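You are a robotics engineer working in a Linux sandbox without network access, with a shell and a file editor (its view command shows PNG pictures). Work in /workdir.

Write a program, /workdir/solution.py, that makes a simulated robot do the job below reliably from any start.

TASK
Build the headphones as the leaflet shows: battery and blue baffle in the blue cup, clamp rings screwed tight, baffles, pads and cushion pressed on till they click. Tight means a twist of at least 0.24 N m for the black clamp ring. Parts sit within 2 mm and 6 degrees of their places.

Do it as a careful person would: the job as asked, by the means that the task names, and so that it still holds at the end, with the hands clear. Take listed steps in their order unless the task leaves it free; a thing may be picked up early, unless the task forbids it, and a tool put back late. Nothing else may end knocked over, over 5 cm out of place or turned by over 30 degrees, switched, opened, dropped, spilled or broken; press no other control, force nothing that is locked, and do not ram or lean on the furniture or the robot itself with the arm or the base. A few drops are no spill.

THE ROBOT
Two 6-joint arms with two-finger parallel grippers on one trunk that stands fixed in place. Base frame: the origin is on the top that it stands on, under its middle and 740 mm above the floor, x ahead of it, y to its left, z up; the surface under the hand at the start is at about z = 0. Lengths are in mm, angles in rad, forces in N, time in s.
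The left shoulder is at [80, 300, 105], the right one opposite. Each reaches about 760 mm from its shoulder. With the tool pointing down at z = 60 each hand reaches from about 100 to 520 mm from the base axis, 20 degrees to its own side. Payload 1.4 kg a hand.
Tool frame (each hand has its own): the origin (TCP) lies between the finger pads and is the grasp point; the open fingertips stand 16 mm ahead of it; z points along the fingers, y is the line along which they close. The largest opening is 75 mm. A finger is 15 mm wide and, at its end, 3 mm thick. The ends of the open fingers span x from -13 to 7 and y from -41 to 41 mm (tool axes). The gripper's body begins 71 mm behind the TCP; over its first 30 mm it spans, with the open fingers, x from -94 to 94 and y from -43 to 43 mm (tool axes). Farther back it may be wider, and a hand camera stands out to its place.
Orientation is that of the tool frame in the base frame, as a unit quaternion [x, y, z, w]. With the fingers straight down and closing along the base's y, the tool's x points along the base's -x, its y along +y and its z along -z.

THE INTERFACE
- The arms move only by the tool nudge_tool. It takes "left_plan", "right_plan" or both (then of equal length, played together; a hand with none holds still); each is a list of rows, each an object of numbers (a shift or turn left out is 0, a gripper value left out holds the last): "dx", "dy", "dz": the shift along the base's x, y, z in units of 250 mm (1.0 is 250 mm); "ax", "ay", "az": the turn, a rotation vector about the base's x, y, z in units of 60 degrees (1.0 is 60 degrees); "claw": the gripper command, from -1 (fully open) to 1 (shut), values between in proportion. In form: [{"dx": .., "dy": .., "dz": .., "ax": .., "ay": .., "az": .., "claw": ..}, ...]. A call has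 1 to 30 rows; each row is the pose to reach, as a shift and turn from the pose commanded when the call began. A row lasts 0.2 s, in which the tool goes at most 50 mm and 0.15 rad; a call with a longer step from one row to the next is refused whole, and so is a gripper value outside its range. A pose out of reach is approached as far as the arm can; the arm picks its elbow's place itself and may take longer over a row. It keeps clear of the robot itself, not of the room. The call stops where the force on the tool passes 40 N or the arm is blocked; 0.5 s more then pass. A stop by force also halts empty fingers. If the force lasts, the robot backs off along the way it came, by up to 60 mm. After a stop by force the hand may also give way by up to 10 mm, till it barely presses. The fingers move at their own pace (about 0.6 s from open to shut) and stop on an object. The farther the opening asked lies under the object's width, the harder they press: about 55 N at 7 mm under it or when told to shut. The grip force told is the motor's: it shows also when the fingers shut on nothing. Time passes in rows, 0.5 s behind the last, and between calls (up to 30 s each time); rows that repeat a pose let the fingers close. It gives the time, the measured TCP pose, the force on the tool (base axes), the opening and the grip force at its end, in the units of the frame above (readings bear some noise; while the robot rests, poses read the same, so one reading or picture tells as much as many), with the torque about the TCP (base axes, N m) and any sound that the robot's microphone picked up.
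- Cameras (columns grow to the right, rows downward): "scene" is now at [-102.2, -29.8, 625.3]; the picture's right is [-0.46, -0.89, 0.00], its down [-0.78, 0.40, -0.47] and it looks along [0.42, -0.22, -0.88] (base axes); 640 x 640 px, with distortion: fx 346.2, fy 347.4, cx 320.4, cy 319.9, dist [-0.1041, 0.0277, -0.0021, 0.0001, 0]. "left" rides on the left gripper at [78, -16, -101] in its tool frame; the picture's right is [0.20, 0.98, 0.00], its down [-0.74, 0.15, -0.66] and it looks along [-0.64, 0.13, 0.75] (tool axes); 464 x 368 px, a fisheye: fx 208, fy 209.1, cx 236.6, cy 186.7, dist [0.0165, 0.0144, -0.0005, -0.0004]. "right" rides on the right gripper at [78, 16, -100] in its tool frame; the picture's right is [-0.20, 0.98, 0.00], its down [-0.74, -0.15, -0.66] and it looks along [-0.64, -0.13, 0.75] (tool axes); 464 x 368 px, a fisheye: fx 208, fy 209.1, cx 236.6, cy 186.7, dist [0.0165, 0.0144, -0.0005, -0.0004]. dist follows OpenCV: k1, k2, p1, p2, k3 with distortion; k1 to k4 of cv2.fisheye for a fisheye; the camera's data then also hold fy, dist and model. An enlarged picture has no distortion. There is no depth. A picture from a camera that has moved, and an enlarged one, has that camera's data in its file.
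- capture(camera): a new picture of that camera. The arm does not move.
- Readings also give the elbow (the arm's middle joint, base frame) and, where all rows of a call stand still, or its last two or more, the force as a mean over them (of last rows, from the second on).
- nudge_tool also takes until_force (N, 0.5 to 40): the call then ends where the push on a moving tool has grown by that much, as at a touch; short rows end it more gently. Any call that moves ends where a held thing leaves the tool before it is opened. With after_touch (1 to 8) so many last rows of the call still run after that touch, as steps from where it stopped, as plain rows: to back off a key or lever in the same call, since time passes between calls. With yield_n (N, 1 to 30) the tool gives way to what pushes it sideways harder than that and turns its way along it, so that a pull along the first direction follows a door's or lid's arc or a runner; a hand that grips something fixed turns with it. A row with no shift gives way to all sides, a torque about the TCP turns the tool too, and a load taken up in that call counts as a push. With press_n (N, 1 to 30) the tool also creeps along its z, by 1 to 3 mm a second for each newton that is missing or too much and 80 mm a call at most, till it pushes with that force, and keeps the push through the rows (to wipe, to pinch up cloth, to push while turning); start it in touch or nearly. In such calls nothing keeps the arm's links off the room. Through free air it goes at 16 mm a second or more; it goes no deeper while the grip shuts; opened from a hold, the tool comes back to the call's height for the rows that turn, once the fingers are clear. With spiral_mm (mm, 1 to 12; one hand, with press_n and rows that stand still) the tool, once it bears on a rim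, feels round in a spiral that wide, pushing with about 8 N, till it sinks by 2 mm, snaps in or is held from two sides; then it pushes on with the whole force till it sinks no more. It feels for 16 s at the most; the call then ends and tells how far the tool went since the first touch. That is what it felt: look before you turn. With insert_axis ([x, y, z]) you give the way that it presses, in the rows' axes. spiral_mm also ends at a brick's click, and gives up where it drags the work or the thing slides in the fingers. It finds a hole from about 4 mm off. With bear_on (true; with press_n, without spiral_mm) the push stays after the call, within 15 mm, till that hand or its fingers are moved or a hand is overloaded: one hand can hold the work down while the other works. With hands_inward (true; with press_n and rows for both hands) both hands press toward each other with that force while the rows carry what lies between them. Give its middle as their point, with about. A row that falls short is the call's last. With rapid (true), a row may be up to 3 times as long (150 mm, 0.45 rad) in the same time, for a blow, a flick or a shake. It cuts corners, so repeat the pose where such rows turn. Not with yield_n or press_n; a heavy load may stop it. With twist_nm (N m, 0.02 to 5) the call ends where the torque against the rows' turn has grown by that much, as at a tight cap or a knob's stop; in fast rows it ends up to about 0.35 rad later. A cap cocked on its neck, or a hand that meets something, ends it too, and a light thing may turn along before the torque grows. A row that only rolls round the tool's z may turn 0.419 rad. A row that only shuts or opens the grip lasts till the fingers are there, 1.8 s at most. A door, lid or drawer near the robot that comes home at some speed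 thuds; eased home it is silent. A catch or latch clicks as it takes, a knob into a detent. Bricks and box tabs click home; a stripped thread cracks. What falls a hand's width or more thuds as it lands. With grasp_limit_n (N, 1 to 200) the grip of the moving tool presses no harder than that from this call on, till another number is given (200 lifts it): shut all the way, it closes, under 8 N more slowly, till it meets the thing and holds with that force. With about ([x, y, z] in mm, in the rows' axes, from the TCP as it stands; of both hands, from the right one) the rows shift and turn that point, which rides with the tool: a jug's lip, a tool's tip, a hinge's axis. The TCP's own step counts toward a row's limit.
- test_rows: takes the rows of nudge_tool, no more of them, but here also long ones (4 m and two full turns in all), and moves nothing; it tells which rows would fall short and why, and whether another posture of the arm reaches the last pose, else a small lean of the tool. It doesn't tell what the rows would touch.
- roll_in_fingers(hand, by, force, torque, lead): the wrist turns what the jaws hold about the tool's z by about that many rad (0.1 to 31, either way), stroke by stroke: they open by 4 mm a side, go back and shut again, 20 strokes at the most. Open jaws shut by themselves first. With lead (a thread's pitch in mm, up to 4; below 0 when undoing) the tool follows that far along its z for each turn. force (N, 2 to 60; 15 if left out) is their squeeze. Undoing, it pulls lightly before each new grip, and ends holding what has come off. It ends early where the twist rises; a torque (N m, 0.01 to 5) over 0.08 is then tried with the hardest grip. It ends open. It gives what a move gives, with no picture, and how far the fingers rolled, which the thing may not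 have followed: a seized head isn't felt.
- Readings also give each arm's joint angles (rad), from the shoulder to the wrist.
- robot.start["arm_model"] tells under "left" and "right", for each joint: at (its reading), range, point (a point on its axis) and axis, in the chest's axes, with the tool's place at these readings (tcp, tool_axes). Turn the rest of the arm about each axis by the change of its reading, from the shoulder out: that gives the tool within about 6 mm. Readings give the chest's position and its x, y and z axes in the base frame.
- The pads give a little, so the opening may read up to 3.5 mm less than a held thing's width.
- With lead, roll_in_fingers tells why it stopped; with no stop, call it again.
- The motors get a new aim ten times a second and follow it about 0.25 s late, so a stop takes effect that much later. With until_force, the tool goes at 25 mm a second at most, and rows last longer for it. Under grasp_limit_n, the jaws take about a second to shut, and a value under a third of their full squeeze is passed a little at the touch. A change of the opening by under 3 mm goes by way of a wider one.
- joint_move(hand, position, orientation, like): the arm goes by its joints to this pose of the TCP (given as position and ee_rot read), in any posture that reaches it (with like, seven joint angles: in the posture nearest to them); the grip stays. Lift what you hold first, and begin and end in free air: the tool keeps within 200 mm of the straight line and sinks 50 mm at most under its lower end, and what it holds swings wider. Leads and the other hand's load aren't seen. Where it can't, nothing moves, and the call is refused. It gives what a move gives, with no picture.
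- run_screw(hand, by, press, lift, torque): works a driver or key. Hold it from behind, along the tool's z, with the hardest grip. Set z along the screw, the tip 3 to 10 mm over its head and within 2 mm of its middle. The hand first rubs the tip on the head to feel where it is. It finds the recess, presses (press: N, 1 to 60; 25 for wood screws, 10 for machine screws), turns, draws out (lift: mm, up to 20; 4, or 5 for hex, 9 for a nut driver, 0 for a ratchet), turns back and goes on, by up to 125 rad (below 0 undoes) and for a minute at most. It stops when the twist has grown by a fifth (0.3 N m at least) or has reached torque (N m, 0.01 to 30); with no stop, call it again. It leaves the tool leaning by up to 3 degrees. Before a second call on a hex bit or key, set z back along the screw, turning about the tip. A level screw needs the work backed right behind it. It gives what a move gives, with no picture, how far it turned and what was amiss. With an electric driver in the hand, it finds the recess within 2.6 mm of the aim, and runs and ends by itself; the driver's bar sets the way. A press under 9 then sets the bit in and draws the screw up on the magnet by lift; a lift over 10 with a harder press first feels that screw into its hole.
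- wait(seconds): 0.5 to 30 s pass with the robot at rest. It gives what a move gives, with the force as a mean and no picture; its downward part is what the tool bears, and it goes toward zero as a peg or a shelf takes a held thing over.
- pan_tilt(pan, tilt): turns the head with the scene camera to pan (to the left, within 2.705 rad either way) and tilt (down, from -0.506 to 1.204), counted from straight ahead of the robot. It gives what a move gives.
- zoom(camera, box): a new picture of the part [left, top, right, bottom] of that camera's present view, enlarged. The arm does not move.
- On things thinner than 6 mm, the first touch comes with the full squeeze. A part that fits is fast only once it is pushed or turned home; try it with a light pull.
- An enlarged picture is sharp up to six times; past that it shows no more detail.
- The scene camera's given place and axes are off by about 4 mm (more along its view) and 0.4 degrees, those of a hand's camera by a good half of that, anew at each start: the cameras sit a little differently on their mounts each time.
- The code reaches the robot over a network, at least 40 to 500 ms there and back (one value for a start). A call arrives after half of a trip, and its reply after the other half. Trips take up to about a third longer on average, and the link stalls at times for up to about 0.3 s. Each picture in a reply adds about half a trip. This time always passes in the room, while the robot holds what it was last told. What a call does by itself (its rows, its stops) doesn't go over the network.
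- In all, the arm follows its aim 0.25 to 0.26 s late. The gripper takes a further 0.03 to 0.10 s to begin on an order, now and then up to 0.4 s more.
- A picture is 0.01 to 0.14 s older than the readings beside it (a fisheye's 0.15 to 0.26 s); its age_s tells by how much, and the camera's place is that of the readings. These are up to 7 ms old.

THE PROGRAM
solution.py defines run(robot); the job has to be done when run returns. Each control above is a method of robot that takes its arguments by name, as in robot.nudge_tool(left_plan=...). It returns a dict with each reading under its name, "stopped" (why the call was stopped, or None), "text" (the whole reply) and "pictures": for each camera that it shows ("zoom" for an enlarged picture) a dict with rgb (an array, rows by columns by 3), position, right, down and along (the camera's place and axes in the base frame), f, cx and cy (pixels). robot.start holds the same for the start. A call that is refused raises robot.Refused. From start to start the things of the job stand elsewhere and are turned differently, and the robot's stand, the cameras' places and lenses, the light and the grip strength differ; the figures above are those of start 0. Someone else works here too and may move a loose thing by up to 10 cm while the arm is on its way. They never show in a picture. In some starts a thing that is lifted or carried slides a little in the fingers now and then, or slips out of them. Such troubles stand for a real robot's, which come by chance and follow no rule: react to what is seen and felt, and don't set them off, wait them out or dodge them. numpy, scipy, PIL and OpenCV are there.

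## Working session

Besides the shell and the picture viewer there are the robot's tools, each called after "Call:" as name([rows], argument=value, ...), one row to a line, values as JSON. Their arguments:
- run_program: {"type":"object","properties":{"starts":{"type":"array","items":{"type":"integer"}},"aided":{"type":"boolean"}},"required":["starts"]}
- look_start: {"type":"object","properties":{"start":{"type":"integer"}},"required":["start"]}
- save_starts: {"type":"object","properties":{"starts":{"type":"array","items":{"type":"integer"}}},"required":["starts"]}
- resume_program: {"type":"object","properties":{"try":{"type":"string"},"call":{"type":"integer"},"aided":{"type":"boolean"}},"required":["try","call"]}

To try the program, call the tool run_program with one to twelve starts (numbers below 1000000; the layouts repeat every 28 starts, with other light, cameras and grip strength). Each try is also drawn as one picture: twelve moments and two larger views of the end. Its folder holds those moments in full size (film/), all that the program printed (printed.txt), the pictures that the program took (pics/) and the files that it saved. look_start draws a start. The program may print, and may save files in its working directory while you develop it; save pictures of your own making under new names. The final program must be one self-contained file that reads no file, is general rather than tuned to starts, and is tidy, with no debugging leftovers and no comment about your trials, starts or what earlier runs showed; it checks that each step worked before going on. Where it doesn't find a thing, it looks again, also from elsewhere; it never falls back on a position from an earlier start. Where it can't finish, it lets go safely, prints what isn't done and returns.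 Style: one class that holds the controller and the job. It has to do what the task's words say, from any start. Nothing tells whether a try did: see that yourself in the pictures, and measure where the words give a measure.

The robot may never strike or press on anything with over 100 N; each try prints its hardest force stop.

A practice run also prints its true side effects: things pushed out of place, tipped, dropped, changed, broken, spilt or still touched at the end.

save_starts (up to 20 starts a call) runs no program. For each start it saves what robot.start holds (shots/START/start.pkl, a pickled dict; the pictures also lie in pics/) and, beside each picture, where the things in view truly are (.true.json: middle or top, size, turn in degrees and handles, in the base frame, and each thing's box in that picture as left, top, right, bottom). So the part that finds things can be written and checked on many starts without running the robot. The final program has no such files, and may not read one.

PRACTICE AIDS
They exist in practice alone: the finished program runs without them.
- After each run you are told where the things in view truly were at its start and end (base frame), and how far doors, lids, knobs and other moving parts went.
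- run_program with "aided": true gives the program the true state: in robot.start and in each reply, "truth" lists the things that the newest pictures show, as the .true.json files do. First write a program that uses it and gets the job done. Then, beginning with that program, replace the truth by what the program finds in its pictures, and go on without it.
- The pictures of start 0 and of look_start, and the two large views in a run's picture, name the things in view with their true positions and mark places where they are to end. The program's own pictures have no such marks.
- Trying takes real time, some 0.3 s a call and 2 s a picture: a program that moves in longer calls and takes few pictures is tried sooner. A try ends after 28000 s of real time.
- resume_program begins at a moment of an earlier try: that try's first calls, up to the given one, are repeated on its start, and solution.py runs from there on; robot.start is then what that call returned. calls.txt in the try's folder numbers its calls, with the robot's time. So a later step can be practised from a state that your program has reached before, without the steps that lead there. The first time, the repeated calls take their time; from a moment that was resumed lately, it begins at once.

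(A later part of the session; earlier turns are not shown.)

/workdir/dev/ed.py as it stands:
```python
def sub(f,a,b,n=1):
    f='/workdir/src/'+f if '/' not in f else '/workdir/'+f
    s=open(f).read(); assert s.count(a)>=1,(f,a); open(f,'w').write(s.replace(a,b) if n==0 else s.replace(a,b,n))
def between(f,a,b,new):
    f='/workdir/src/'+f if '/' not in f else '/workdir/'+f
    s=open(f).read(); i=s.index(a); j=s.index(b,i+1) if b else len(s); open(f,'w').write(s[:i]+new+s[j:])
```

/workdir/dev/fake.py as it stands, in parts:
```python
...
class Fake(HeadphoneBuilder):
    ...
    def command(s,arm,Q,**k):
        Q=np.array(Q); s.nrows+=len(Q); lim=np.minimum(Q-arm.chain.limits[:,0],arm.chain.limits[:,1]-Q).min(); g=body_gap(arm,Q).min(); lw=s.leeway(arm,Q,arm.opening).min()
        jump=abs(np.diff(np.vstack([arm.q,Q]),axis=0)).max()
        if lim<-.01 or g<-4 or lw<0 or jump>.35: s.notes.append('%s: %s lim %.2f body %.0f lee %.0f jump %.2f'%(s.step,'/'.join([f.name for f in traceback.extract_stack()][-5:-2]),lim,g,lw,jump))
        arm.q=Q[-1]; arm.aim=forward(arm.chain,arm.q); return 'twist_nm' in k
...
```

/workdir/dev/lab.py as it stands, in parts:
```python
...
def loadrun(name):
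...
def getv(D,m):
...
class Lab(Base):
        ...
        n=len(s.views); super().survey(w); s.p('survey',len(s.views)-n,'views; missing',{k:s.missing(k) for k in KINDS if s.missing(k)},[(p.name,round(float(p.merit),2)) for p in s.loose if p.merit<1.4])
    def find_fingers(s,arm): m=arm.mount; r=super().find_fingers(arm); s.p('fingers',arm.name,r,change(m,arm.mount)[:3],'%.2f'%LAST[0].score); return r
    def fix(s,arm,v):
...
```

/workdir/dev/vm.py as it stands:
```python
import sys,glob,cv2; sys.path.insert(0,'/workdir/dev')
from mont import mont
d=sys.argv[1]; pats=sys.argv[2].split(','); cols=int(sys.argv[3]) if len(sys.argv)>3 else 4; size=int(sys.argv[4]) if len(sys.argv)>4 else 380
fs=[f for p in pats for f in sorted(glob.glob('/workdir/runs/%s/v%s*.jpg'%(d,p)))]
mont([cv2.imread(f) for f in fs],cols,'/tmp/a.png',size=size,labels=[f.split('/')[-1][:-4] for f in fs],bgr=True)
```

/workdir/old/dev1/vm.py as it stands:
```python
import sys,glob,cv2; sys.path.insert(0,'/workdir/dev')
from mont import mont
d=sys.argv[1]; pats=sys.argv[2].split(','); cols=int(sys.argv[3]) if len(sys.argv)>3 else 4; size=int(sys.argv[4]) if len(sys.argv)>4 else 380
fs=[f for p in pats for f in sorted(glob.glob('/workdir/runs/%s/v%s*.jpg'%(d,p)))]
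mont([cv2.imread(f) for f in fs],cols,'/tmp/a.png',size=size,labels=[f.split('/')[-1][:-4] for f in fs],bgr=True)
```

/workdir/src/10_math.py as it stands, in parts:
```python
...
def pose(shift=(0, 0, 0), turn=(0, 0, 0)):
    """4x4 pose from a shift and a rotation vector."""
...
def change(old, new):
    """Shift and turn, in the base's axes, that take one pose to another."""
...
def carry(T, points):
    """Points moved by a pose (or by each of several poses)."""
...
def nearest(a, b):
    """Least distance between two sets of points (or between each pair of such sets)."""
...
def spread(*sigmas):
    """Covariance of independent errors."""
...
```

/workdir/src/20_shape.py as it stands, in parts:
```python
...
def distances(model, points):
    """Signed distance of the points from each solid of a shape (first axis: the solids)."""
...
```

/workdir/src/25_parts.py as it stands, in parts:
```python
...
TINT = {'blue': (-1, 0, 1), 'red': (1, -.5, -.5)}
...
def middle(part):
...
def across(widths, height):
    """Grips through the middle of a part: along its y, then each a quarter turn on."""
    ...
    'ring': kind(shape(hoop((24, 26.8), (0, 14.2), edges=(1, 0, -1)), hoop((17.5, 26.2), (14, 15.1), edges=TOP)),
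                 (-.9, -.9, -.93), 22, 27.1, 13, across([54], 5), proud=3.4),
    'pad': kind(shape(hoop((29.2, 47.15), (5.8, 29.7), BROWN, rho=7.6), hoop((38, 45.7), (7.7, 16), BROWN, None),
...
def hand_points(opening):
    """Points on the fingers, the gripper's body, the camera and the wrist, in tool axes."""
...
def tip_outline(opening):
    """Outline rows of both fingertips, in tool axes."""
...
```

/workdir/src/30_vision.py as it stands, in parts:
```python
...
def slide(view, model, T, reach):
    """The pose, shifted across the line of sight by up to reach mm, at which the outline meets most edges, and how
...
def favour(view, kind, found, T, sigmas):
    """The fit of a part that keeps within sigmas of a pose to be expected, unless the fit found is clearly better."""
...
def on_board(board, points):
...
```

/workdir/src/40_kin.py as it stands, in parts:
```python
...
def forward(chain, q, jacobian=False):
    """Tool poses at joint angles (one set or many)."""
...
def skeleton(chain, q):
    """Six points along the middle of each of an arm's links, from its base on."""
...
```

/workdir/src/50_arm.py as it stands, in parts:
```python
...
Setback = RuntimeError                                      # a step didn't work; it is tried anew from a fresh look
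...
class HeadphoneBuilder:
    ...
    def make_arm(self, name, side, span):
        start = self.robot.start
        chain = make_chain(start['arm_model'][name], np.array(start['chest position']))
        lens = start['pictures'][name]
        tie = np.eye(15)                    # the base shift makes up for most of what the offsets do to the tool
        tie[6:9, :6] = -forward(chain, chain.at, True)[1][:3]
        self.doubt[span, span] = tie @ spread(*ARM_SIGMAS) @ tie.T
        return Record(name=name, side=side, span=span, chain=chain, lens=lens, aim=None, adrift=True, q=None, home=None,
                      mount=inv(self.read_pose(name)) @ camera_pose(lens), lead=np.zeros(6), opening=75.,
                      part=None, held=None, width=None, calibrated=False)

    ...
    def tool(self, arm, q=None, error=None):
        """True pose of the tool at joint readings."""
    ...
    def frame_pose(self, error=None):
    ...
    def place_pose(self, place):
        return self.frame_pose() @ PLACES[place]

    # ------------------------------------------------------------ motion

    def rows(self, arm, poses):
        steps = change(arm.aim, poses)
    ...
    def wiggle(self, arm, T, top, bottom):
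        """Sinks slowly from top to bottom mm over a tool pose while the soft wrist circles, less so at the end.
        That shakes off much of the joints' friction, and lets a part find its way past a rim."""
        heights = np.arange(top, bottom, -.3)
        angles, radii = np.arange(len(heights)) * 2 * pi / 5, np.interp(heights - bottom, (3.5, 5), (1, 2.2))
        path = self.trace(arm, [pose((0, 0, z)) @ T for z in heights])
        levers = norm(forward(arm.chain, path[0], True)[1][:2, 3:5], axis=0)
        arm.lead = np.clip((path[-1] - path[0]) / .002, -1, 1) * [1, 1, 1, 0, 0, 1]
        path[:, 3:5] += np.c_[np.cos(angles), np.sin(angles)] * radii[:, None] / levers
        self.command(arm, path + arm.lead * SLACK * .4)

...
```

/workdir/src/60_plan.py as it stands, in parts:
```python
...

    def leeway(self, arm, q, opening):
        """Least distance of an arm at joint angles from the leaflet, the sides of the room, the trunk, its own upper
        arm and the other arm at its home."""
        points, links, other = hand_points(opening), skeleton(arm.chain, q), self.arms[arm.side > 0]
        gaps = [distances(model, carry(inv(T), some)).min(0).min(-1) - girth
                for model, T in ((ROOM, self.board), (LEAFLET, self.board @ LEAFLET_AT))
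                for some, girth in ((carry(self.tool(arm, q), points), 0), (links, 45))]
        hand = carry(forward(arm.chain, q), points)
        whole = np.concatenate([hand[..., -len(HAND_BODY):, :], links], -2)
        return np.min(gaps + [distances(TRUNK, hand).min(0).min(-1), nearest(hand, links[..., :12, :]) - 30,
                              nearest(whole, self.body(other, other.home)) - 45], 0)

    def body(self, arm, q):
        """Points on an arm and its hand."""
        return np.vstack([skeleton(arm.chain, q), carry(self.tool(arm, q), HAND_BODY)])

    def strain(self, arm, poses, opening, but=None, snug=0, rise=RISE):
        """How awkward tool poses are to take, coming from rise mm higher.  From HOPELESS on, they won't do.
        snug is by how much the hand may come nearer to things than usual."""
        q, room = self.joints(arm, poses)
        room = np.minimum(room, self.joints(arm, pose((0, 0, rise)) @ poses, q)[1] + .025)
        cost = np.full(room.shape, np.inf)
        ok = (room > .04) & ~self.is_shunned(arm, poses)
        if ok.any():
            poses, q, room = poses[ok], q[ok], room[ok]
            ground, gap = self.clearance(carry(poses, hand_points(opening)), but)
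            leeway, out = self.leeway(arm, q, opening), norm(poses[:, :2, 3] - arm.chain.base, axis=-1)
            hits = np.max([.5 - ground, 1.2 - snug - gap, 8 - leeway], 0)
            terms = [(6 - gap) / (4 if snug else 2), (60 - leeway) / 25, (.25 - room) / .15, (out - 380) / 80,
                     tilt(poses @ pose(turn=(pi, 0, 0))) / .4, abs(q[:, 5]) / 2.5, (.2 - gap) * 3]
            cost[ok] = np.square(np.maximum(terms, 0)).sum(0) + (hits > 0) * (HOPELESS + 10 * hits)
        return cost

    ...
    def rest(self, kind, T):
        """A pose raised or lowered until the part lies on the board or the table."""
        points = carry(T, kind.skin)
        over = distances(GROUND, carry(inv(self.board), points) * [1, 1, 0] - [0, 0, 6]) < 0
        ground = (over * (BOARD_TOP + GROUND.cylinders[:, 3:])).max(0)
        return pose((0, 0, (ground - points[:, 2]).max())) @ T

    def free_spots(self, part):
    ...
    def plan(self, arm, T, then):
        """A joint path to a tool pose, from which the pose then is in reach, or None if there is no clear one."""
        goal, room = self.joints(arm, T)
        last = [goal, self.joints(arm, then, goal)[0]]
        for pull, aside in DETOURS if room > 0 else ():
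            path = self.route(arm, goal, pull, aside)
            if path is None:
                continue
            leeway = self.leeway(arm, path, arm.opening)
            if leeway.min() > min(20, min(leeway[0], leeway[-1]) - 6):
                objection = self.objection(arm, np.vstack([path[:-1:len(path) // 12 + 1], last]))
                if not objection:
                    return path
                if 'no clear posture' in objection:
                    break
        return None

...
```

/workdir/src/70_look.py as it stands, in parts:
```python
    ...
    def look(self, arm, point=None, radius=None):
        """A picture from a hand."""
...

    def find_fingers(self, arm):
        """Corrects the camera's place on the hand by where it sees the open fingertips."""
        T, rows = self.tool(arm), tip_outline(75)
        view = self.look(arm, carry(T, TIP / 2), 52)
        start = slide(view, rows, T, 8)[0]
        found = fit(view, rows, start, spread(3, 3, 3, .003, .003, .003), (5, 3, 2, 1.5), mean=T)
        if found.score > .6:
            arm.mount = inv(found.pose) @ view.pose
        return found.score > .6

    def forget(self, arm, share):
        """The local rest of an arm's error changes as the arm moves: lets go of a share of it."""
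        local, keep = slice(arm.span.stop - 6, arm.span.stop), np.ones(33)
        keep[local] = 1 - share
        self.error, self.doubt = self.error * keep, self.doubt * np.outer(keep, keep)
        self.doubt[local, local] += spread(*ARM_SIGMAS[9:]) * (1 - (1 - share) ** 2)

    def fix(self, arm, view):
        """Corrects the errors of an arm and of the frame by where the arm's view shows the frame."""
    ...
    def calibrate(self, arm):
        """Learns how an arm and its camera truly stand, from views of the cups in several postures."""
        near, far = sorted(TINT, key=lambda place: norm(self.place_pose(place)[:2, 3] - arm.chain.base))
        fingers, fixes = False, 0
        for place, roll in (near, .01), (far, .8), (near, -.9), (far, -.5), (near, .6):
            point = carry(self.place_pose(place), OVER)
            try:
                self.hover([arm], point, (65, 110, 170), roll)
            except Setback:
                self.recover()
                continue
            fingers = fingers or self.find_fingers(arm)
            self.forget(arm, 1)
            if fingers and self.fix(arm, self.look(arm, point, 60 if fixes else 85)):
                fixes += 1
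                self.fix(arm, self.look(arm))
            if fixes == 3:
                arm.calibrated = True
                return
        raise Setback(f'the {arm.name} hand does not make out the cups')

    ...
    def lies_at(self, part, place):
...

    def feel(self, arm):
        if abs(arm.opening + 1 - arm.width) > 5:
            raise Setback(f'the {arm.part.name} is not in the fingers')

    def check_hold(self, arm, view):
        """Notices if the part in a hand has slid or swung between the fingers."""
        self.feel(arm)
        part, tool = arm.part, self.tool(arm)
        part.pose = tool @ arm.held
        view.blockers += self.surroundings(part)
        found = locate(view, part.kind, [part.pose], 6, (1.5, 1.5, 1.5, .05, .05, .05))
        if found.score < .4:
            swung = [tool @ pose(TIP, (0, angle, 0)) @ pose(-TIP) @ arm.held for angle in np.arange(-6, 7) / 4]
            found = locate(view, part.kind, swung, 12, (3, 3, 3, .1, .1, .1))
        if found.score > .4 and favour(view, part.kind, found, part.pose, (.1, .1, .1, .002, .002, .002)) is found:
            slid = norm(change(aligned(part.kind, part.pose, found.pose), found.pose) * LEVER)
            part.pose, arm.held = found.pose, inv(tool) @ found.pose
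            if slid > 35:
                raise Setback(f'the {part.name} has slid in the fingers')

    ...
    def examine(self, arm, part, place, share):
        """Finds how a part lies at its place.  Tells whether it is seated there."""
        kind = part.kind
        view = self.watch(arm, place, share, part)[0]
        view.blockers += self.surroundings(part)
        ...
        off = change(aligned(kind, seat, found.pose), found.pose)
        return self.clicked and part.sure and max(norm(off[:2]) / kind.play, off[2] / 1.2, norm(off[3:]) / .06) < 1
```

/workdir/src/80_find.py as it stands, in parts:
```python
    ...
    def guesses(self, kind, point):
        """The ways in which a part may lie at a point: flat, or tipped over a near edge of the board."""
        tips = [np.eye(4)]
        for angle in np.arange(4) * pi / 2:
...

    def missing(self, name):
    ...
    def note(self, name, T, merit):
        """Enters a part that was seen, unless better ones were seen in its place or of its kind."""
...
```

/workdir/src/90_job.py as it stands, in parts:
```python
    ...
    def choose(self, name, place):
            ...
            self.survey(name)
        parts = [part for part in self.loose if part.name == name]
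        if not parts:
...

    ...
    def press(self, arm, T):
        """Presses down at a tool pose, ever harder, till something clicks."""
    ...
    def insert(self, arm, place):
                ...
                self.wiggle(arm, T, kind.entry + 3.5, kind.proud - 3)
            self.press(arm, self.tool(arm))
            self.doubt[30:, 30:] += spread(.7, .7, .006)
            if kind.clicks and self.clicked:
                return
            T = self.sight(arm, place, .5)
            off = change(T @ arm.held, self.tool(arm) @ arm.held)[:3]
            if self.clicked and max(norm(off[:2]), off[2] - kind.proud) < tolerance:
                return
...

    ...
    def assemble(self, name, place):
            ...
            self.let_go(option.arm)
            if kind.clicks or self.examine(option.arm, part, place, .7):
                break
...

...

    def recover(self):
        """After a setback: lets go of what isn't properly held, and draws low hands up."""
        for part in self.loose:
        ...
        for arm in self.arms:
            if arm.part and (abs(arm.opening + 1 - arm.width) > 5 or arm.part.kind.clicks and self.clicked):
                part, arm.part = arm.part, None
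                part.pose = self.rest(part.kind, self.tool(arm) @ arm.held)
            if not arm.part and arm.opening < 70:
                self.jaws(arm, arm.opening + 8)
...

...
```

```bash
cd /workdir; for d in runs/028_* runs/029_*; do echo "== $d"; grep -E "SLID|slid|fingers" $d/log.txt | sed 's/  */ /g' | cut -c1-110 | head -24; done
```

```text
== runs/028_start36
[15 18] fingers left True [ 3.14 -0.71 1.82] 0.77
[28 41] fingers right True [ 2.41 0.98 -2.29] 0.82
[92 142] SLID [-0. -0.1 0. 0.2 -0.2 -0. ]
[555 896] SLID [-0. -0.9 -0.4 0.3 -0.7 1. ]
[567 920] SLID [ 0.3 -0.3 -0.1 0.4 0.3 0.3]
== runs/028_start41
[16 21] fingers left True [-0.57 -0.88 -1.82] 0.93
[29 44] fingers right True [-0. -1.85 3.39] 0.68
[162 270] SLID [ 0.4 -0.1 -0.8 0.2 0.1 0. ]
== runs/028_start46
[15 18] fingers left True [-1.12 1.39 -0.03] 0.78
[27 39] fingers right True [ 2.52 0.82 -0.96] 0.96
[79 134] SLID [0.7 0.2 0.1 0.7 0.4 0.1]
[279 504] SETBACK the felt is not in the fingers ['pick', 'pick']
[412 728] SLID [-0. -0.2 -1.7 -2.1 -0.8 -0.5]
[414 729] SLID [ 0.7 0.3 -0.9 -0.3 0.7 -0.1]
[449 793] SETBACK the driver is not in the fingers ['pick', 'pick']
[877 1626] SLID [ 0.2 0. 2.1 0.5 2.4 -0.1]
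[897 1658] SLID [ 0.1 0.1 0.9 0.5 0.3 -0.5]
[907 1679] SLID [-0.2 -0.2 0.1 0.3 0.7 0.3]
[929 1729] SLID [ 0.4 1.2 0.3 -2. 0.3 -0.8]
[940 1752] SLID [-0.3 0.5 -0.4 -1.3 0.1 0.5]
[1033 1928] SLID [-0.4 1. 0.8 -1.4 0.1 -0.9]
[1112 2076] SLID [-0.2 0.9 0.1 -1.6 0. -0.4]
[1134 2104] SLID [-0. 0.5 0.3 -0.2 -0.1 -1.7]
== runs/028_start47
[15 18] fingers left False [0. 0. 0.] 0.55
[18 21] fingers left True [-0.22 0.5 4.35] 0.83
[30 40] fingers right True [2.22 1.34 0.89] 0.96
[81 120] SLID [-0.1 -0.1 0. -0. -1.1 -0. ]
[88 136] SLID [-0.2 -0. 0.3 -0.4 0.7 -0.2]
[139 204] SLID [ 0.3 0. -0.4 -0.1 -0.7 -0. ]
[163 239] SLID [ 0.2 -0.1 -0.5 0.5 -0.8 0. ]
[168 251] SLID [-1.6 -0.9 0.4 -0. 6.6 -0.1]
[593 981] SLID [ 1.1 1.4 -0.7 -2.3 1.5 -0.2]
== runs/028_start48
[15 20] fingers left True [-1.86 2.73 2.52] 0.81
[28 45] fingers right False [0. 0. 0.] 0.57
[31 48] fingers right True [1.2 0.45 3.4 ] 0.91
== runs/028_start53
[15 21] fingers left True [-1.03 -0.56 -1.41] 0.96
[28 43] fingers right True [-0.64 -1.17 0.69] 0.92
[156 281] SLID [-0.5 -0.1 0.6 0.4 0.2 0.2]
[290 509] SLID [-1. -0.2 0.8 -0.2 2.9 0.1]
[675 1166] SLID [-0. -0. -0.2 0.2 -0.6 -0. ]
[680 1172] SLID [ 1.7 1.6 -0.2 -3.5 2.3 0.7]
== runs/029_start56
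[15 21] fingers left True [-1.92 -0.16 1.55] 0.73
[36 50] fingers right True [-0.25 -2.38 6.07] 0.97
[79 112] SLID [ 0.3 0.2 -0.4 0.2 -0.2 0.1]
[108 158] SLID [-0.3 -0.1 0.1 0.1 0.5 0.2]
[164 252] SLID [ 0.2 -0.1 -0.5 -0.1 -0.6 0.1]
[239 381] SLID [-0.3 -0.1 1.4 -0.2 1.2 -0.1]
[269 431] SLID [-0.3 0. 1.2 -0.3 1.1 -0.1]
[564 972] SLID [-0.3 0.1 -0.2 -0.2 -0.5 0. ]
== runs/029_start58
[16 24] fingers left False [0. 0. 0.] 0.56
[19 28] fingers left True [ 0.89 -1.08 -0.68] 0.96
[35 55] fingers right False [0. 0. 0.] 0.43
[38 58] fingers right False [0. 0. 0.] 0.55
[41 63] fingers right True [0.64 2.3 0.27] 0.85
== runs/029_start59
[15 17] fingers left True [ 0.78 -0.38 -1.76] 0.70
[30 38] fingers right True [ 2.85 1.09 -2. ] 0.96
[73 102] SLID [-0.1 0.4 0.1 0.6 0.9 1. ]
== runs/029_start61
[15 22] fingers left True [0.23 2.89 0.92] 0.86
[31 50] fingers right False [0. 0. 0.] 0.46
[34 54] fingers right False [0. 0. 0.] 0.24
[37 60] fingers right False [0. 0. 0.] 0.56
[40 63] fingers right False [0. 0. 0.] 0.49
[43 67] fingers right True [-4.58 -2.72 2.71] 0.68
[47 71] fingers right True [-0.27 -0.26 0.81] 0.68
[116 184] SLID [-0.3 0. 0.2 0.2 0.6 -0.2]
[186 329] SLID [-1.8 0.3 0.6 0.5 5.6 -0.2]
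[321 583] SLID [-0.2 -0.1 1.3 0.5 1.8 0.3]
== runs/029_start63
[15 19] fingers left True [-0.32 -0.67 4.97] 0.68
[34 46] fingers right False [0. 0. 0.] 0.60
[37 50] fingers right True [-0.02 1.72 3.93] 0.97
[105 154] SLID [ -0.4 2.2 -11.5 -3.2 86.5 0.8]
[105 154] SETBACK the module has slid in the fingers ['insert', 'sight', 'sight', 'check_hold']
[110 160] SLID [ 4. -2.2 2.6 1.1 6.9 -1.9]
[139 206] SLID [-0.2 -0.2 0.1 0.3 -0.5 0.1]
[161 238] SLID [ 0.3 0. -0.5 -0.7 -0.8 -0.1]
[170 262] SLID [-0.1 0. 0.4 -0.5 0.2 -0.1]
[474 798] SLID [-1.1 -0.2 -0.1 0.6 -5.3 0. ]
== runs/029_start70
[16 23] fingers left True [ 1.76 -0.18 1.45] 0.61
[32 49] fingers right True [ 0.54 2.06 -0.35] 0.69
```

```bash
cd /workdir; sed -n '/STEP assemble module/,/STEP assemble felt/p' runs/029_start63/log.txt | sed 's/  */ /g' | cut -c1-160 | head -24; ls runs/029_start63/v1[01]*; python3 dev/vm.py runs/029_start63 101,105,110 3 400; cat dev/offl.py | head -30; sed -n 1,200p dev/core.py | grep -n "^def "
```

```text
[85 123] STEP assemble module red cpu 22
[88 131] SETBACK no way for the arm to get there ['approach', 'approach']
[91 136] see module right 0.76 [-5.9 0.2 -1.5 -0.1 0.7 -0. ] tilt 0 dz -1.3
[91 136] option right cost 8.4 pick 5.7 pitch 0.60 at [ 338. -423. 17.] stop None
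[93 138] see module right 0.60 [-0.6 -1.3 -1.9 -0. 0. -0.2] tilt 0 dz -1.9
[98 143] held 0.82 [-0.6 -0.1 -0.8 0.8 0.4 -0.2] 22.9
[102 152] fix W red True 0.62 263 [-1.4 0. -1.5] 0.5 F [-0.3 0. 0.2]
[103 152] fix c red True 0.87 218 [ 0.4 -0.1 -0.7] 0.3 F [-0.4 -0. 0.1]
[103 152] off 0.68 [-1.5 -0.7 12.7 -0. 0.5 0.2]
[105 154] fix c red True 0.82 193 [ 1.3 -1. 0.1] 0.1 F [-0.6 0.1 0. ]
[105 154] SLID [ -0.4 2.2 -11.5 -3.2 86.5 0.8]
[105 154] SETBACK the module has slid in the fingers ['insert', 'sight', 'sight', 'check_hold']
[110 160] SLID [ 4. -2.2 2.6 1.1 6.9 -1.9]
[118 173] fix W red True 0.76 340 [1.2 0.3 1.3] 0.1 F [-0.8 -0.1 -0. ]
[119 173] fix c red True 0.95 327 [ 0.5 -0.4 -0.5] 0.1 F [-0.8 -0. -0. ]
[122 178] see module right 0.95 [ 6.8 -1.1 -16.1 -2.2 -88. -1.9] tilt 0 dz -2.3
[125 183] see module right 0.91 [ 0.7 0.3 -1.5 0. -0. 0.1] tilt 0 dz -1.5
[125 183] option right cost 0.9 pick 0.0 pitch 0.00 at [ 388. -296. 17.] stop None
[127 185] see module right 0.88 [-1.2 1.7 -2.6 -0. -0. 0.2] tilt 0 dz -2.6
[131 190] held 0.82 [-1. -0.1 -1.1 0.4 -1.2 0.4] 22.9
[134 197] fix W red True 0.87 358 [1.6 0.4 0.6] 0.3 F [-0.9 -0. -0.1]
[135 197] fix c red True 0.91 218 [ 0.2 -0.2 -0.2] 0.0 F [-0.9 -0. -0.1]
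[135 197] off 0.93 [ 0.7 3.8 14.6 0.2 0.2 0.1]
[137 199] fix c red True 0.92 214 [0.7 0.6 0. ] 0.0 F [-1. -0. -0.1]
runs/029_start63/v102_fix.jpg
runs/029_start63/v103_sight.jpg
runs/029_start63/v105_sight.jpg
runs/029_start63/v118_fix.jpg
runs/029_start63/v119_fix.jpg
import sys; sys.path.insert(0,'/workdir/dev')
from lab import *
def from_ck(run,k=-1):
    fs=sorted(glob.glob('/workdir/runs/%s/ck/*.pkl'%run),key=lambda f:float(os.path.basename(f)[:-4])); st=pickle.load(open(fs[k],'rb'))
    b=HeadphoneBuilder.__new__(HeadphoneBuilder); st.pop('scene'); b.__dict__.update(st); D=loadrun(run)
    for p in b.loose: p.kind=KINDS[p.name]
    return b,D
6:def V(c):
9:def drawv(v,items,scale=1.5,flip=True):
16:def loadv(tag):
22:def bundle(C,build,g,free,its=6,prior=spread(20,20,20,.1,.1,.1),reaches=(4,3,2,2,1.5,1.5,1.5,1.5,1.5,1.5),quiet=False):
49:def multi(v,m,T,prior,starts,reach=50):
52:def bundle2(C,build,g,free,reaches=(5,4,3,2,2,1.5,1.5,1.5),sig=(1.,1,1,.004,.004,1e-4),common=(5,5,5,.003,.003,1e-4),only=None):
78:def section(C,rr,zz,path,scale=14,near=None):Traceback (most recent call last):
  File "/workdir/dev/vm.py", line 5, in <module>
    mont([cv2.imread(f) for f in fs],cols,'/tmp/a.png',size=size,labels=[f.split('/')[-1][:-4] for f in fs],bgr=True)
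    ~~~~^^^^^^^^^^^^^^^^^^^^^^^^^^^^^^^^^^^^^^^^^^^^^^^^^^^^^^^^^^^^^^^^^^^^^^^^^^^^^^^^^^^^^^^^^^^^^^^^^^^^^^^^^^^^^
  File "/workdir/dev/mont.py", line 4, in mont
    H=max(i.shape[0] for i in ims); W=max(i.shape[1] for i in ims); rows=-(-len(ims)//cols)
ValueError: max() iterable argument is empty
```

View /tmp/a.png

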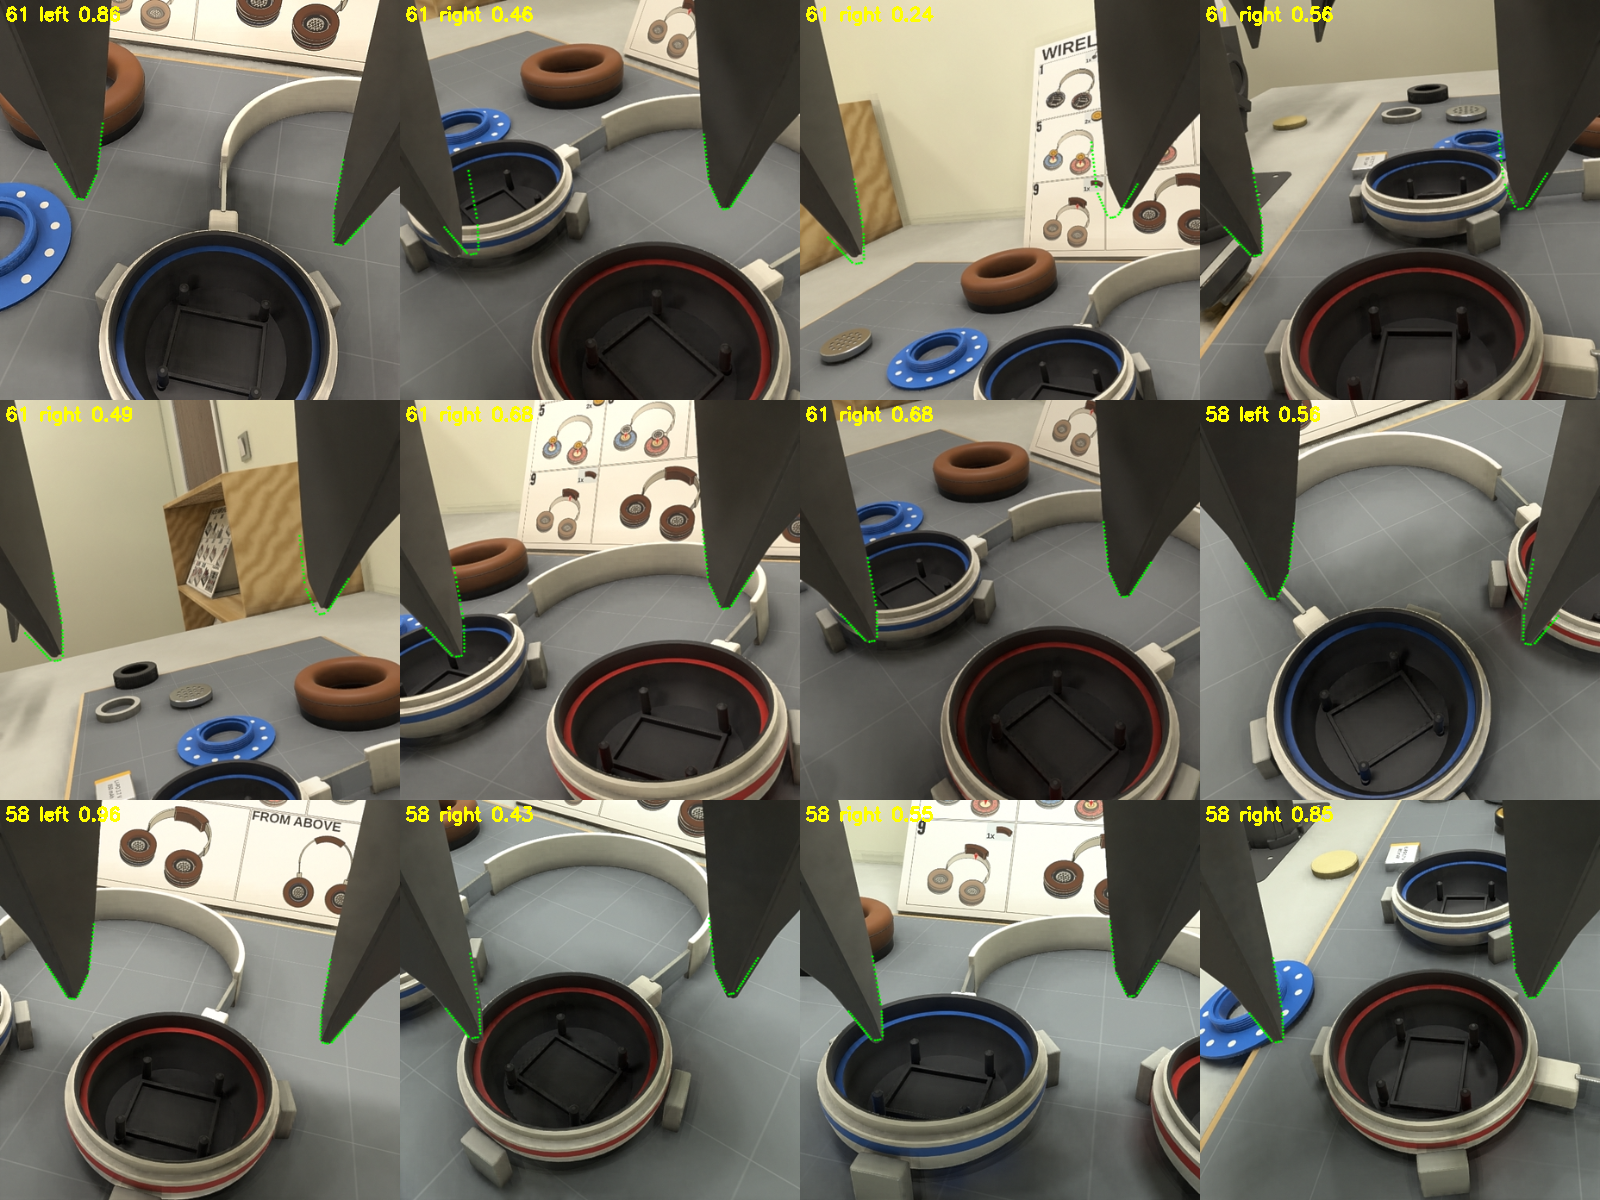

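```bash
cd /workdir/dev; cat vm.py; cat > /tmp/t.py <<'E'
from lab import *
def ff(view,T,depths=(-8,-4,0,4,8),sig=(3,3,4,.003,.003,.003)):
    rows=tip_outline(75)
    starts=[slide(view,rows,pose(d*view.pose[:3,2])@T,9)[0] for d in depths]
    return max((fit(view,rows,s,spread(*sig),(5,3,2,1.5),mean=T) for s in starts),key=lambda f:f.score)
for k in (56,58,59,61,63,70):
    D=loadrun('029_start%d'%k); first={}
    for m in D.views:
        if m['fn']=='find_fingers':
            v=getv(D,m); T=m['tool']; M0=first.setdefault(m['cam'],m['mount']); v.pose=T@M0
            f=ff(v,T); print(k,m['cam'],m['i'],'%.2f'%f.score,change(M0,inv(f.pose)@v.pose)[:3].round(1))
E
PYTHONPATH=$PYTHONPATH:. python3 /tmp/t.py
```

```text
import sys,glob,cv2; sys.path.insert(0,'/workdir/dev')
from mont import mont
d=sys.argv[1]; pats=sys.argv[2].split(','); cols=int(sys.argv[3]) if len(sys.argv)>3 else 4; size=int(sys.argv[4]) if len(sys.argv)>4 else 380
fs=[f for p in pats for f in sorted(glob.glob('/workdir/runs/%s/v%s*.jpg'%(d,p)))]
mont([cv2.imread(f) for f in fs],cols,'/tmp/a.png',size=size,labels=[f.split('/')[-1][:-4] for f in fs],bgr=True)
56 left 15 0.73 [-1.9 -0.2  1.5]
56 right 36 0.97 [-0.2 -2.4  6.1]
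58 left 16 0.64 [ 1.2 -1.3 -1.6]
58 left 19 0.97 [ 0.9 -1.1 -0.7]
58 right 35 0.74 [0.7 2.3 0.3]
58 right 38 0.75 [0.7 2.3 0.3]
58 right 41 0.86 [0.6 2.3 0.3]
59 left 15 0.74 [ 0.8 -0.4 -1.8]
59 right 30 0.97 [ 2.9  1.1 -2. ]
61 left 15 0.89 [0.2 2.9 0.9]
61 right 31 0.74 [-4.9 -3.   3.6]
61 right 34 0.94 [-5.  -3.   3.6]
61 right 37 0.82 [-4.9 -3.   3.6]
61 right 40 0.96 [-5.  -3.   3.6]
61 right 43 0.69 [-4.6 -2.7  2.7]
61 right 47 0.71 [-4.8 -3.   3.5]
63 left 15 0.88 [-0.7 -0.3  6.8]
63 right 34 0.86 [0.1 1.8 3.9]
63 right 37 0.97 [-0.   1.7  4. ]
70 left 16 0.62 [ 1.6 -0.   2. ]
70 right 32 0.69 [0.4 1.9 0.1]
```

```bash
cd /workdir; export PYTHONPATH=$PYTHONPATH:dev; python3 - <<'E'
from ed import *
between('70_look.py','    def find_fingers','    def forget','''    def find_fingers(self, arm):
        """Corrects the camera's place on the hand by where it sees the open fingertips, till that is done well."""
        if arm.fingers < .85:
            T, rows = self.tool(arm), tip_outline(75)
            view = self.look(arm, carry(T, TIP / 2), 52)
            starts = [slide(view, rows, pose(depth * view.pose[:3, 2]) @ T, 9)[0] for depth in range(-8, 9, 4)]
            found = max((fit(view, rows, start, spread(3, 3, 4, .003, .003, .003), (5, 3, 2, 1.5), mean=T)
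                         for start in starts), key=lambda found: found.score)
            if found.score > arm.fingers:
                arm.mount, arm.fingers = inv(found.pose) @ view.pose, found.score
        return arm.fingers > .6

''')
sub('70_look.py',"        fingers, fixes = False, 0\n","        fixes = 0\n")
sub('70_look.py',"""            fingers = fingers or self.find_fingers(arm)
            self.forget(arm, 1)
            if fingers and self.fix(""","""            self.forget(arm, 1)
            if self.find_fingers(arm) and self.fix(""")
sub('50_arm.py',"part=None, held=None, width=None, calibrated=False)","part=None, held=None, width=None, fingers=.6, calibrated=False)")
E
python3 dev/vm.py 029_start63 098,103,105,110 4 400
```

```text
(no output)
```

View /tmp/a.png

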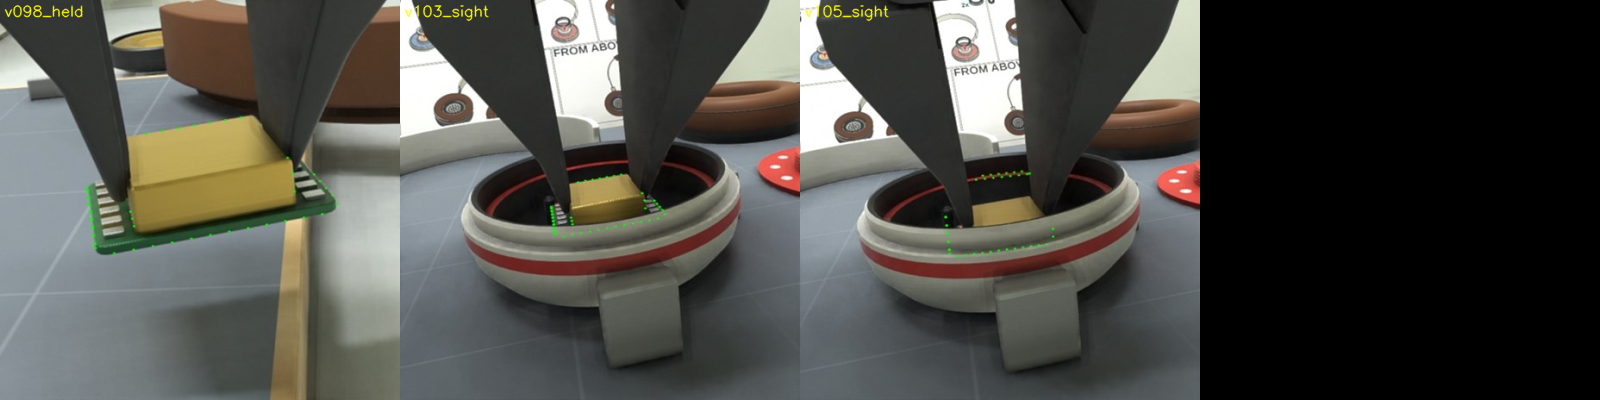

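```bash
cd /workdir; export PYTHONPATH=$PYTHONPATH:dev; python3 - <<'E'
from ed import *
# 5 false swing
sub('70_look.py',"""        if found.score < .4:
            swung =""","""        if 0 < found.score < .4:
            swung =""")
sub('70_look.py',"""        if found.score > .4 and favour(view, part.kind, found, part.pose, (.1, .1, .1, .002, .002, .002)) is found:""",
"""        clear = found.score > .5 and found.count > 15
        if clear and favour(view, part.kind, found, part.pose, (.1, .1, .1, .002, .002, .002)) is found:""")
# 3 ring
sub('70_look.py',"""        return self.clicked and part.sure and max(norm(off[:2]) / kind.play, off[2] / 1.2, norm(off[3:]) / .06) < 1""",
"""        return part.sure and max(norm(off[:2]) / kind.play, off[2] / (1.2 + kind.proud / 3), norm(off[3:]) / .06) < 1""")
sub('25_parts.py',"across([54], 5), proud=3.4)","across([54], 5), play=2.5, proud=3.4)")
sub('50_arm.py',"np.interp(heights - bottom, (3.5, 5), (1, 2.2))","np.interp(heights - bottom, (1, 3, 3.5, 5), (0, 1, 1, 2.2))")
sub('90_job.py',"""            self.press(arm, self.tool(arm))
            self.doubt[30:, 30:] += spread(.7, .7, .006)
            if kind.clicks and self.clicked:
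                return
""","""            self.doubt[30:, 30:] += spread(.7, .7, .006)
            if kind.clicks:
                self.press(arm, self.tool(arm))
            if self.clicked == kind.clicks:  # it has clicked in; or a ring has caught its thread, and tugs at it
                return
""")
sub('90_job.py',"""            if self.clicked and max(norm(off[:2]), off[2] - kind.proud) < tolerance:""",
"""            if not kind.clicks and max(norm(off[:2]), off[2] - kind.proud) < tolerance + kind.proud / 3:""")
sub('90_job.py',"""            if kind.clicks or self.examine(option.arm, part, place, .7):""","""            if self.clicked if kind.clicks else self.examine(option.arm, part, place, .7):""")
sub('90_job.py',"""    def recover(self):
""","""    def is_home(self, arm):
        \"\"\"Whether the part in a hand has clicked in or is down in its cup, and so may not be lifted.\"\"\"
        kind, T = arm.part.kind, self.tool(arm) @ arm.held
        gap = min(norm((T - self.place_pose(place) @ kind.seat)[:3, 3]) for place in TINT)
        return self.clicked if kind.clicks else gap < kind.proud + 2.5

    def recover(self):
""")
sub('90_job.py',"""            if arm.part and (abs(arm.opening + 1 - arm.width) > 5 or arm.part.kind.clicks and self.clicked):
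                part, arm.part = arm.part, None
                part.pose = self.rest(part.kind, self.tool(arm) @ arm.held)
""","""            if arm.part and (abs(arm.opening + 1 - arm.width) > 5 or self.is_home(arm)):
                part, arm.part = arm.part, None
                part.pose = self.guesses(part.kind, carry(self.tool(arm) @ arm.held, part.kind.middle))[0]
""")
E
grep -n "lies_at" src/*.py
```

```text
src/70_look.py:123:        propped = (seen - lying)[2, 3] > 10 or any(self.lies_at(part, place) for place in PLACES)
src/70_look.py:127:    def lies_at(self, part, place):
src/90_job.py:11:        return max(parts, key=lambda part: (self.lies_at(part, place), middle(part)[1] * PLACES[place][1, 3]))
src/90_job.py:131:            if self.lies_at(part, place):
```

```bash
cd /workdir; export PYTHONPATH=$PYTHONPATH:dev; python3 - <<'E'
from ed import *
sub('90_job.py',"part.pose = self.guesses(part.kind, carry(self.tool(arm) @ arm.held, part.kind.middle))[0]","part.pose = self.rest(part.kind, self.tool(arm) @ arm.held)")
between('70_look.py',"    def lies_at","    def feel","")
sub('70_look.py',"any(self.lies_at(part, place) for place in PLACES)","self.place_at(middle(part))")
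sub('90_job.py',"(self.lies_at(part, place), middle","(self.place_at(middle(part)) == place, middle")
sub('90_job.py',"if self.lies_at(part, place):","if self.place_at(middle(part)) == place:")
sub('50_arm.py',"""        return self.frame_pose() @ PLACES[place]
""","""        return self.frame_pose() @ PLACES[place]

    def place_at(self, point):
        return next((place for place in PLACES if norm((point - self.place_pose(place)[:3, 3])[:2]) < 35), None)
""")
sub('60_plan.py',"""the part lies on the board or the table.\"\"\"""","""the part lies on the board or the table, or at its height in a cup.\"\"\"""")
sub('60_plan.py',"""        return pose((0, 0, (ground - points[:, 2]).max())) @ T
""","""        seat = kind.seat[2, 3] * (self.place_at(carry(T, kind.middle)) in TINT)
        return pose((0, 0, seat + (ground - points[:, 2]).max())) @ T
""")
between('80_find.py',"        \"\"\"The ways in which a part may lie","                tips +=","""        \"\"\"The ways in which a part may lie at a point: flat, tipped over a near edge of the board, or awry in a cup.\"\"\"
        tips, in_cup = [np.eye(4)], self.place_at(point) in TINT
        for angle in np.arange(0, 8, 1 if in_cup else 2) * pi / 4:
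            out, axis = (self.board @ yaw(angle))[:3, :2].T
            if in_cup or np.diff(on_board(self.board, point + np.outer([-kind.radius - 6, 14], out)) * 1) < 0:
""")
between('90_job.py',"        parts = [part for part in self.loose if part.name == name]","        return max(parts","""        if self.missing(name) > 0:          # it is nowhere else to be seen, so it may have fallen into its place
            self.note(name, self.place_pose(place) @ KINDS[name].seat, 0)
        parts = [part for part in self.loose if part.name == name]
        if not parts:
            raise Setback(f'no {name} is to be seen')
""")
E
sed -n '/def choose/,/def approach/p' src/90_job.py; sed -n '/def see/,/def feel/p' src/70_look.py
```

```text
    def choose(self, name, place):
        """The part for a place: one that already lies there, else the one on that side."""
        if self.missing(name) > 0:
            self.survey(name)
        if self.missing(name) > 0:          # it is nowhere else to be seen, so it may have fallen into its place
            self.note(name, self.place_pose(place) @ KINDS[name].seat, 0)
        parts = [part for part in self.loose if part.name == name]
        if not parts:
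            raise Setback(f'no {name} is to be seen')
        return max(parts, key=lambda part: (self.place_at(middle(part)) == place, middle(part)[1] * PLACES[place][1, 3]))

    def approach(self, part, goal):
    def see(self, arm, part):
        """Finds a loose part from close by.  Returns its pose as the arm sees it."""
        kind = part.kind
        view = self.look(arm, middle(part), kind.radius + 22)
        view.blockers += self.surroundings(part)
        guesses = [part.pose] + ([] if part.sure else self.guesses(kind, middle(part)))
        found = locate(view, kind, guesses, 14, (5, 5, 4, .06, .06, .15))
        if found.score < .45:
            self.drop(part)
            self.search(self.look(arm), self.table_points(middle(part) - 130, middle(part) + 130))
            raise Setback(f'the {part.name} is not where it was')
        if tilt(found.pose) < .1:
            found = favour(view, kind, found, levelled(kind, found.pose), (5, 5, 5, .003, .003, .05))
        seen = aligned(kind, found.pose, part.pose)
        lying = self.rest(kind, seen)
        propped = (seen - lying)[2, 3] > 10 or self.place_at(middle(part))
        part.pose, part.sure, part.merit = seen if propped else lying, True, 2
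        return seen

    def feel(self, arm):
```

```bash
cd /workdir; cat dev/dbg.py; time python3 -u dev/dbg.py 0 5 2>&1 | tail -30 | cut -c1-260
```

```text
from fake import *
class F2(Fake):
    def plan(s,arm,T,then):
        r=super().plan(arm,T,then)
        if r is None and s.k>0:
            s.k-=1; goal,room=s.joints(arm,T); print(s.n,s.step,arm.name,'from',s.tool(arm)[:3,3].round(),arm.q,'to',T[:3,3].round(),goal,'room %.2f'%room,'gap',body_gap(arm,np.array([goal,s.joints(arm,then,goal)[0]])))
            for pull,aside in DETOURS[:5]:
                P=s.route(arm,goal,pull,aside)
                if P is None: print('   ',pull,aside,None)
                else: l=s.leeway(arm,P,arm.opening); print('   ',pull,aside,l[[0,l.argmin(),-1]].round(),l.argmin(),len(l),s.objection(arm,P),s.tool(arm,P[l.argmin()])[:3,3].round())
        return r
    def travel(s,ch):
        if not ch: print(s.n,s.step,'no choices',[f.name for f in traceback.extract_stack()][-4:-1],[(p.name,middle(p).round()) for p in s.loose if p.name in s.step])
        return super().travel(ch)
for n in map(int,sys.argv[2:]):
    b=F2(n,int(sys.argv[1])); b.k=2; b.build()
5 red baffle red left from [238. 281.  93.] [ 0.24 -0.21  2.14  1.21  1.57 -0.55] to [-11. 142.  61.] [ 2.19 -0.26  2.31  1.09  1.57 -0.88] room 0.44 gap [37.18 34.87]
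    0 0 [61. -4. 44.] 20 30  [ 64. 125.  77.]
    0 70 [ 61. -29.  44.] 26 35  [39. 93. 76.]
    0 -70 [61. 11. 44.] 24 35  [ 59. 171.  77.]
    80 0 [61.  6. 44.] 18 35 fall short [ 99. 211.  81.]
    -80 0 [ 61. -25.  44.] 26 35  [34. 89. 76.]
5 red baffle red left from [238. 281.  93.] [ 0.24 -0.21  2.14  1.21  1.57 -0.55] to [-13. 142.  61.] [ 2.31 -0.1   2.23  1.16  1.71 -0.75] room 0.38 gap [39.3  39.01]
    0 0 [ 61. -14.  43.] 20 30  [ 63. 125.  77.]
    0 70 [ 61. -29.  43.] 24 35  [58. 80. 77.]
    0 -70 [61. 12. 43.] 22 35  [ 81. 182.  78.]
    80 0 [61. 10. 43.] 18 36  [101. 213.  82.]
    -80 0 [ 61. -29.  43.] 25 36  [54. 75. 77.]
5 FAIL [308. 215.] cushion band SETBACK no way back for the right arm ['approach', 'approach', 'travel', 'travel'] [(array([288.,  15.,  27.]), 42)]
real	0m40.473s
user	0m36.950s
sys	0m3.372s
```

```bash
cd /workdir; sed -i 's/if r is None and s.k>0:/if r is None and s.k>0 and os.environ.get("ST","") in s.step:/' dev/dbg.py; ST=cushion python3 -u dev/dbg.py 0 5 2>&1 | tail -30 | cut -c1-260
```

```text
5 cushion band right from [260. -14.  63.] [ 1.1  -0.24  2.62 -0.1   1.61 -1.36] to [ 289. -270.  126.] [ 0.13  0.01  1.81  1.32  1.57 -0.  ] room 0.22 gap [60.83 60.83]
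    0 0 [ -7. -17.  41.] 1 31  [260. -14.  99.]
    0 70 [ -7. -17.  41.] 1 36  [260. -14.  99.]
    0 -70 [ -7. -24.  41.] 6 36  [282. -63. 102.]
    80 0 [ -7. -44.  41.] 12 37  [ 260. -131.  107.]
    -80 0 [ -7. -17.  41.] 1 37  [260. -14.  99.]
5 cushion band right from [260. -14.  63.] [ 1.1  -0.24  2.62 -0.1   1.61 -1.36] to [ 289. -270.  126.] [ 0.13  0.01  1.81  1.32  1.57 -0.  ] room 0.22 gap [60.83 60.83]
    0 0 [ -7. -17.  41.] 1 31  [260. -14.  99.]
    0 70 [ -7. -17.  41.] 1 36  [260. -14.  99.]
    0 -70 [ -7. -24.  41.] 6 36  [282. -63. 102.]
    80 0 [ -7. -44.  41.] 12 37  [ 260. -131.  107.]
    -80 0 [ -7. -17.  41.] 1 37  [260. -14.  99.]
5 FAIL [308. 215.] cushion band SETBACK no way back for the right arm ['approach', 'approach', 'travel', 'travel'] [(array([288.,  15.,  27.]), 42)]
```

```bash
cd /workdir; export PYTHONPATH=$PYTHONPATH:dev; python3 - <<'E'
from ed import *
between('60_plan.py','    def leeway','    def body','''    def leeway(self, arm, q, opening):
        """Least distances of an arm at joint angles: from the leaflet and the sides of the room; and from the trunk,
        its own upper arm and the other arm at its home."""
        points, links, other = hand_points(opening), skeleton(arm.chain, q), self.arms[arm.side > 0]
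        outer = [distances(model, carry(inv(T), some)).min(0).min(-1) - girth
                 for model, T in ((ROOM, self.board), (LEAFLET, self.board @ LEAFLET_AT))
                 for some, girth in ((carry(self.tool(arm, q), points), 0), (links, 45))]
        hand = carry(forward(arm.chain, q), points)
        whole = np.concatenate([hand[..., -len(HAND_BODY):, :], links], -2)
        own = [distances(TRUNK, hand).min(0).min(-1), nearest(hand, links[..., :12, :]) - 30,
               nearest(whole, self.body(other, other.home)) - 45]
        return np.min(outer, 0), np.min(own, 0)

''')
sub('60_plan.py',"leeway, out = self.leeway(arm, q, opening), norm","leeway, out = np.minimum(*self.leeway(arm, q, opening)), norm")
sub('60_plan.py',"""            leeway = self.leeway(arm, path, arm.opening)
            if leeway.min() > min(20, min(leeway[0], leeway[-1]) - 6):
""","""            outer, own = self.leeway(arm, path, arm.opening)
            if outer.min() > min(26, outer[0], outer[-1]) - 6 and own.min() > min(26, *own[:3], *own[-3:]) - 6:
""")
sub('dev/fake.py',"lw=s.leeway(arm,Q,arm.opening).min()","lw=np.min(s.leeway(arm,Q,arm.opening))")
sub('dev/dbg.py',"l=s.leeway(arm,P,arm.opening);","l=np.minimum(*s.leeway(arm,P,arm.opening));")
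E
(python3 -u dev/dbg.py 1 7 2>&1 | tail -30 | cut -c1-260) & dev/fk 0 5; wait
```

```text
7 driver red right from [ 584. -376.   49.] [-0.36  1.14  0.62  1.34  1.    1.65] to [ 291. -107.   78.] [0.26 0.34 1.85 1.19 1.02 1.14] room 0.35 gap [161.87 164.24]
    0 0 None
    0 70 None
    0 -70 None
    80 0 None
    -80 0 None
7 driver red right from [ 584. -376.   49.] [-0.36  1.14  0.62  1.34  1.    1.65] to [283. -96.  78.] [ 1.1   0.36  1.83  1.21  2.16 -1.3 ] room 0.32 gap [143.46 140.95]
    0 0 None
    0 70 None
    0 -70 None
    80 0 None
    -80 0 None
The headphones are built.
5 FAIL [308. 215.] cushion band SETBACK no way back for the right arm ['approach', 'approach', 'travel'] [(array([288.,  15.,  27.]), 42)]
```

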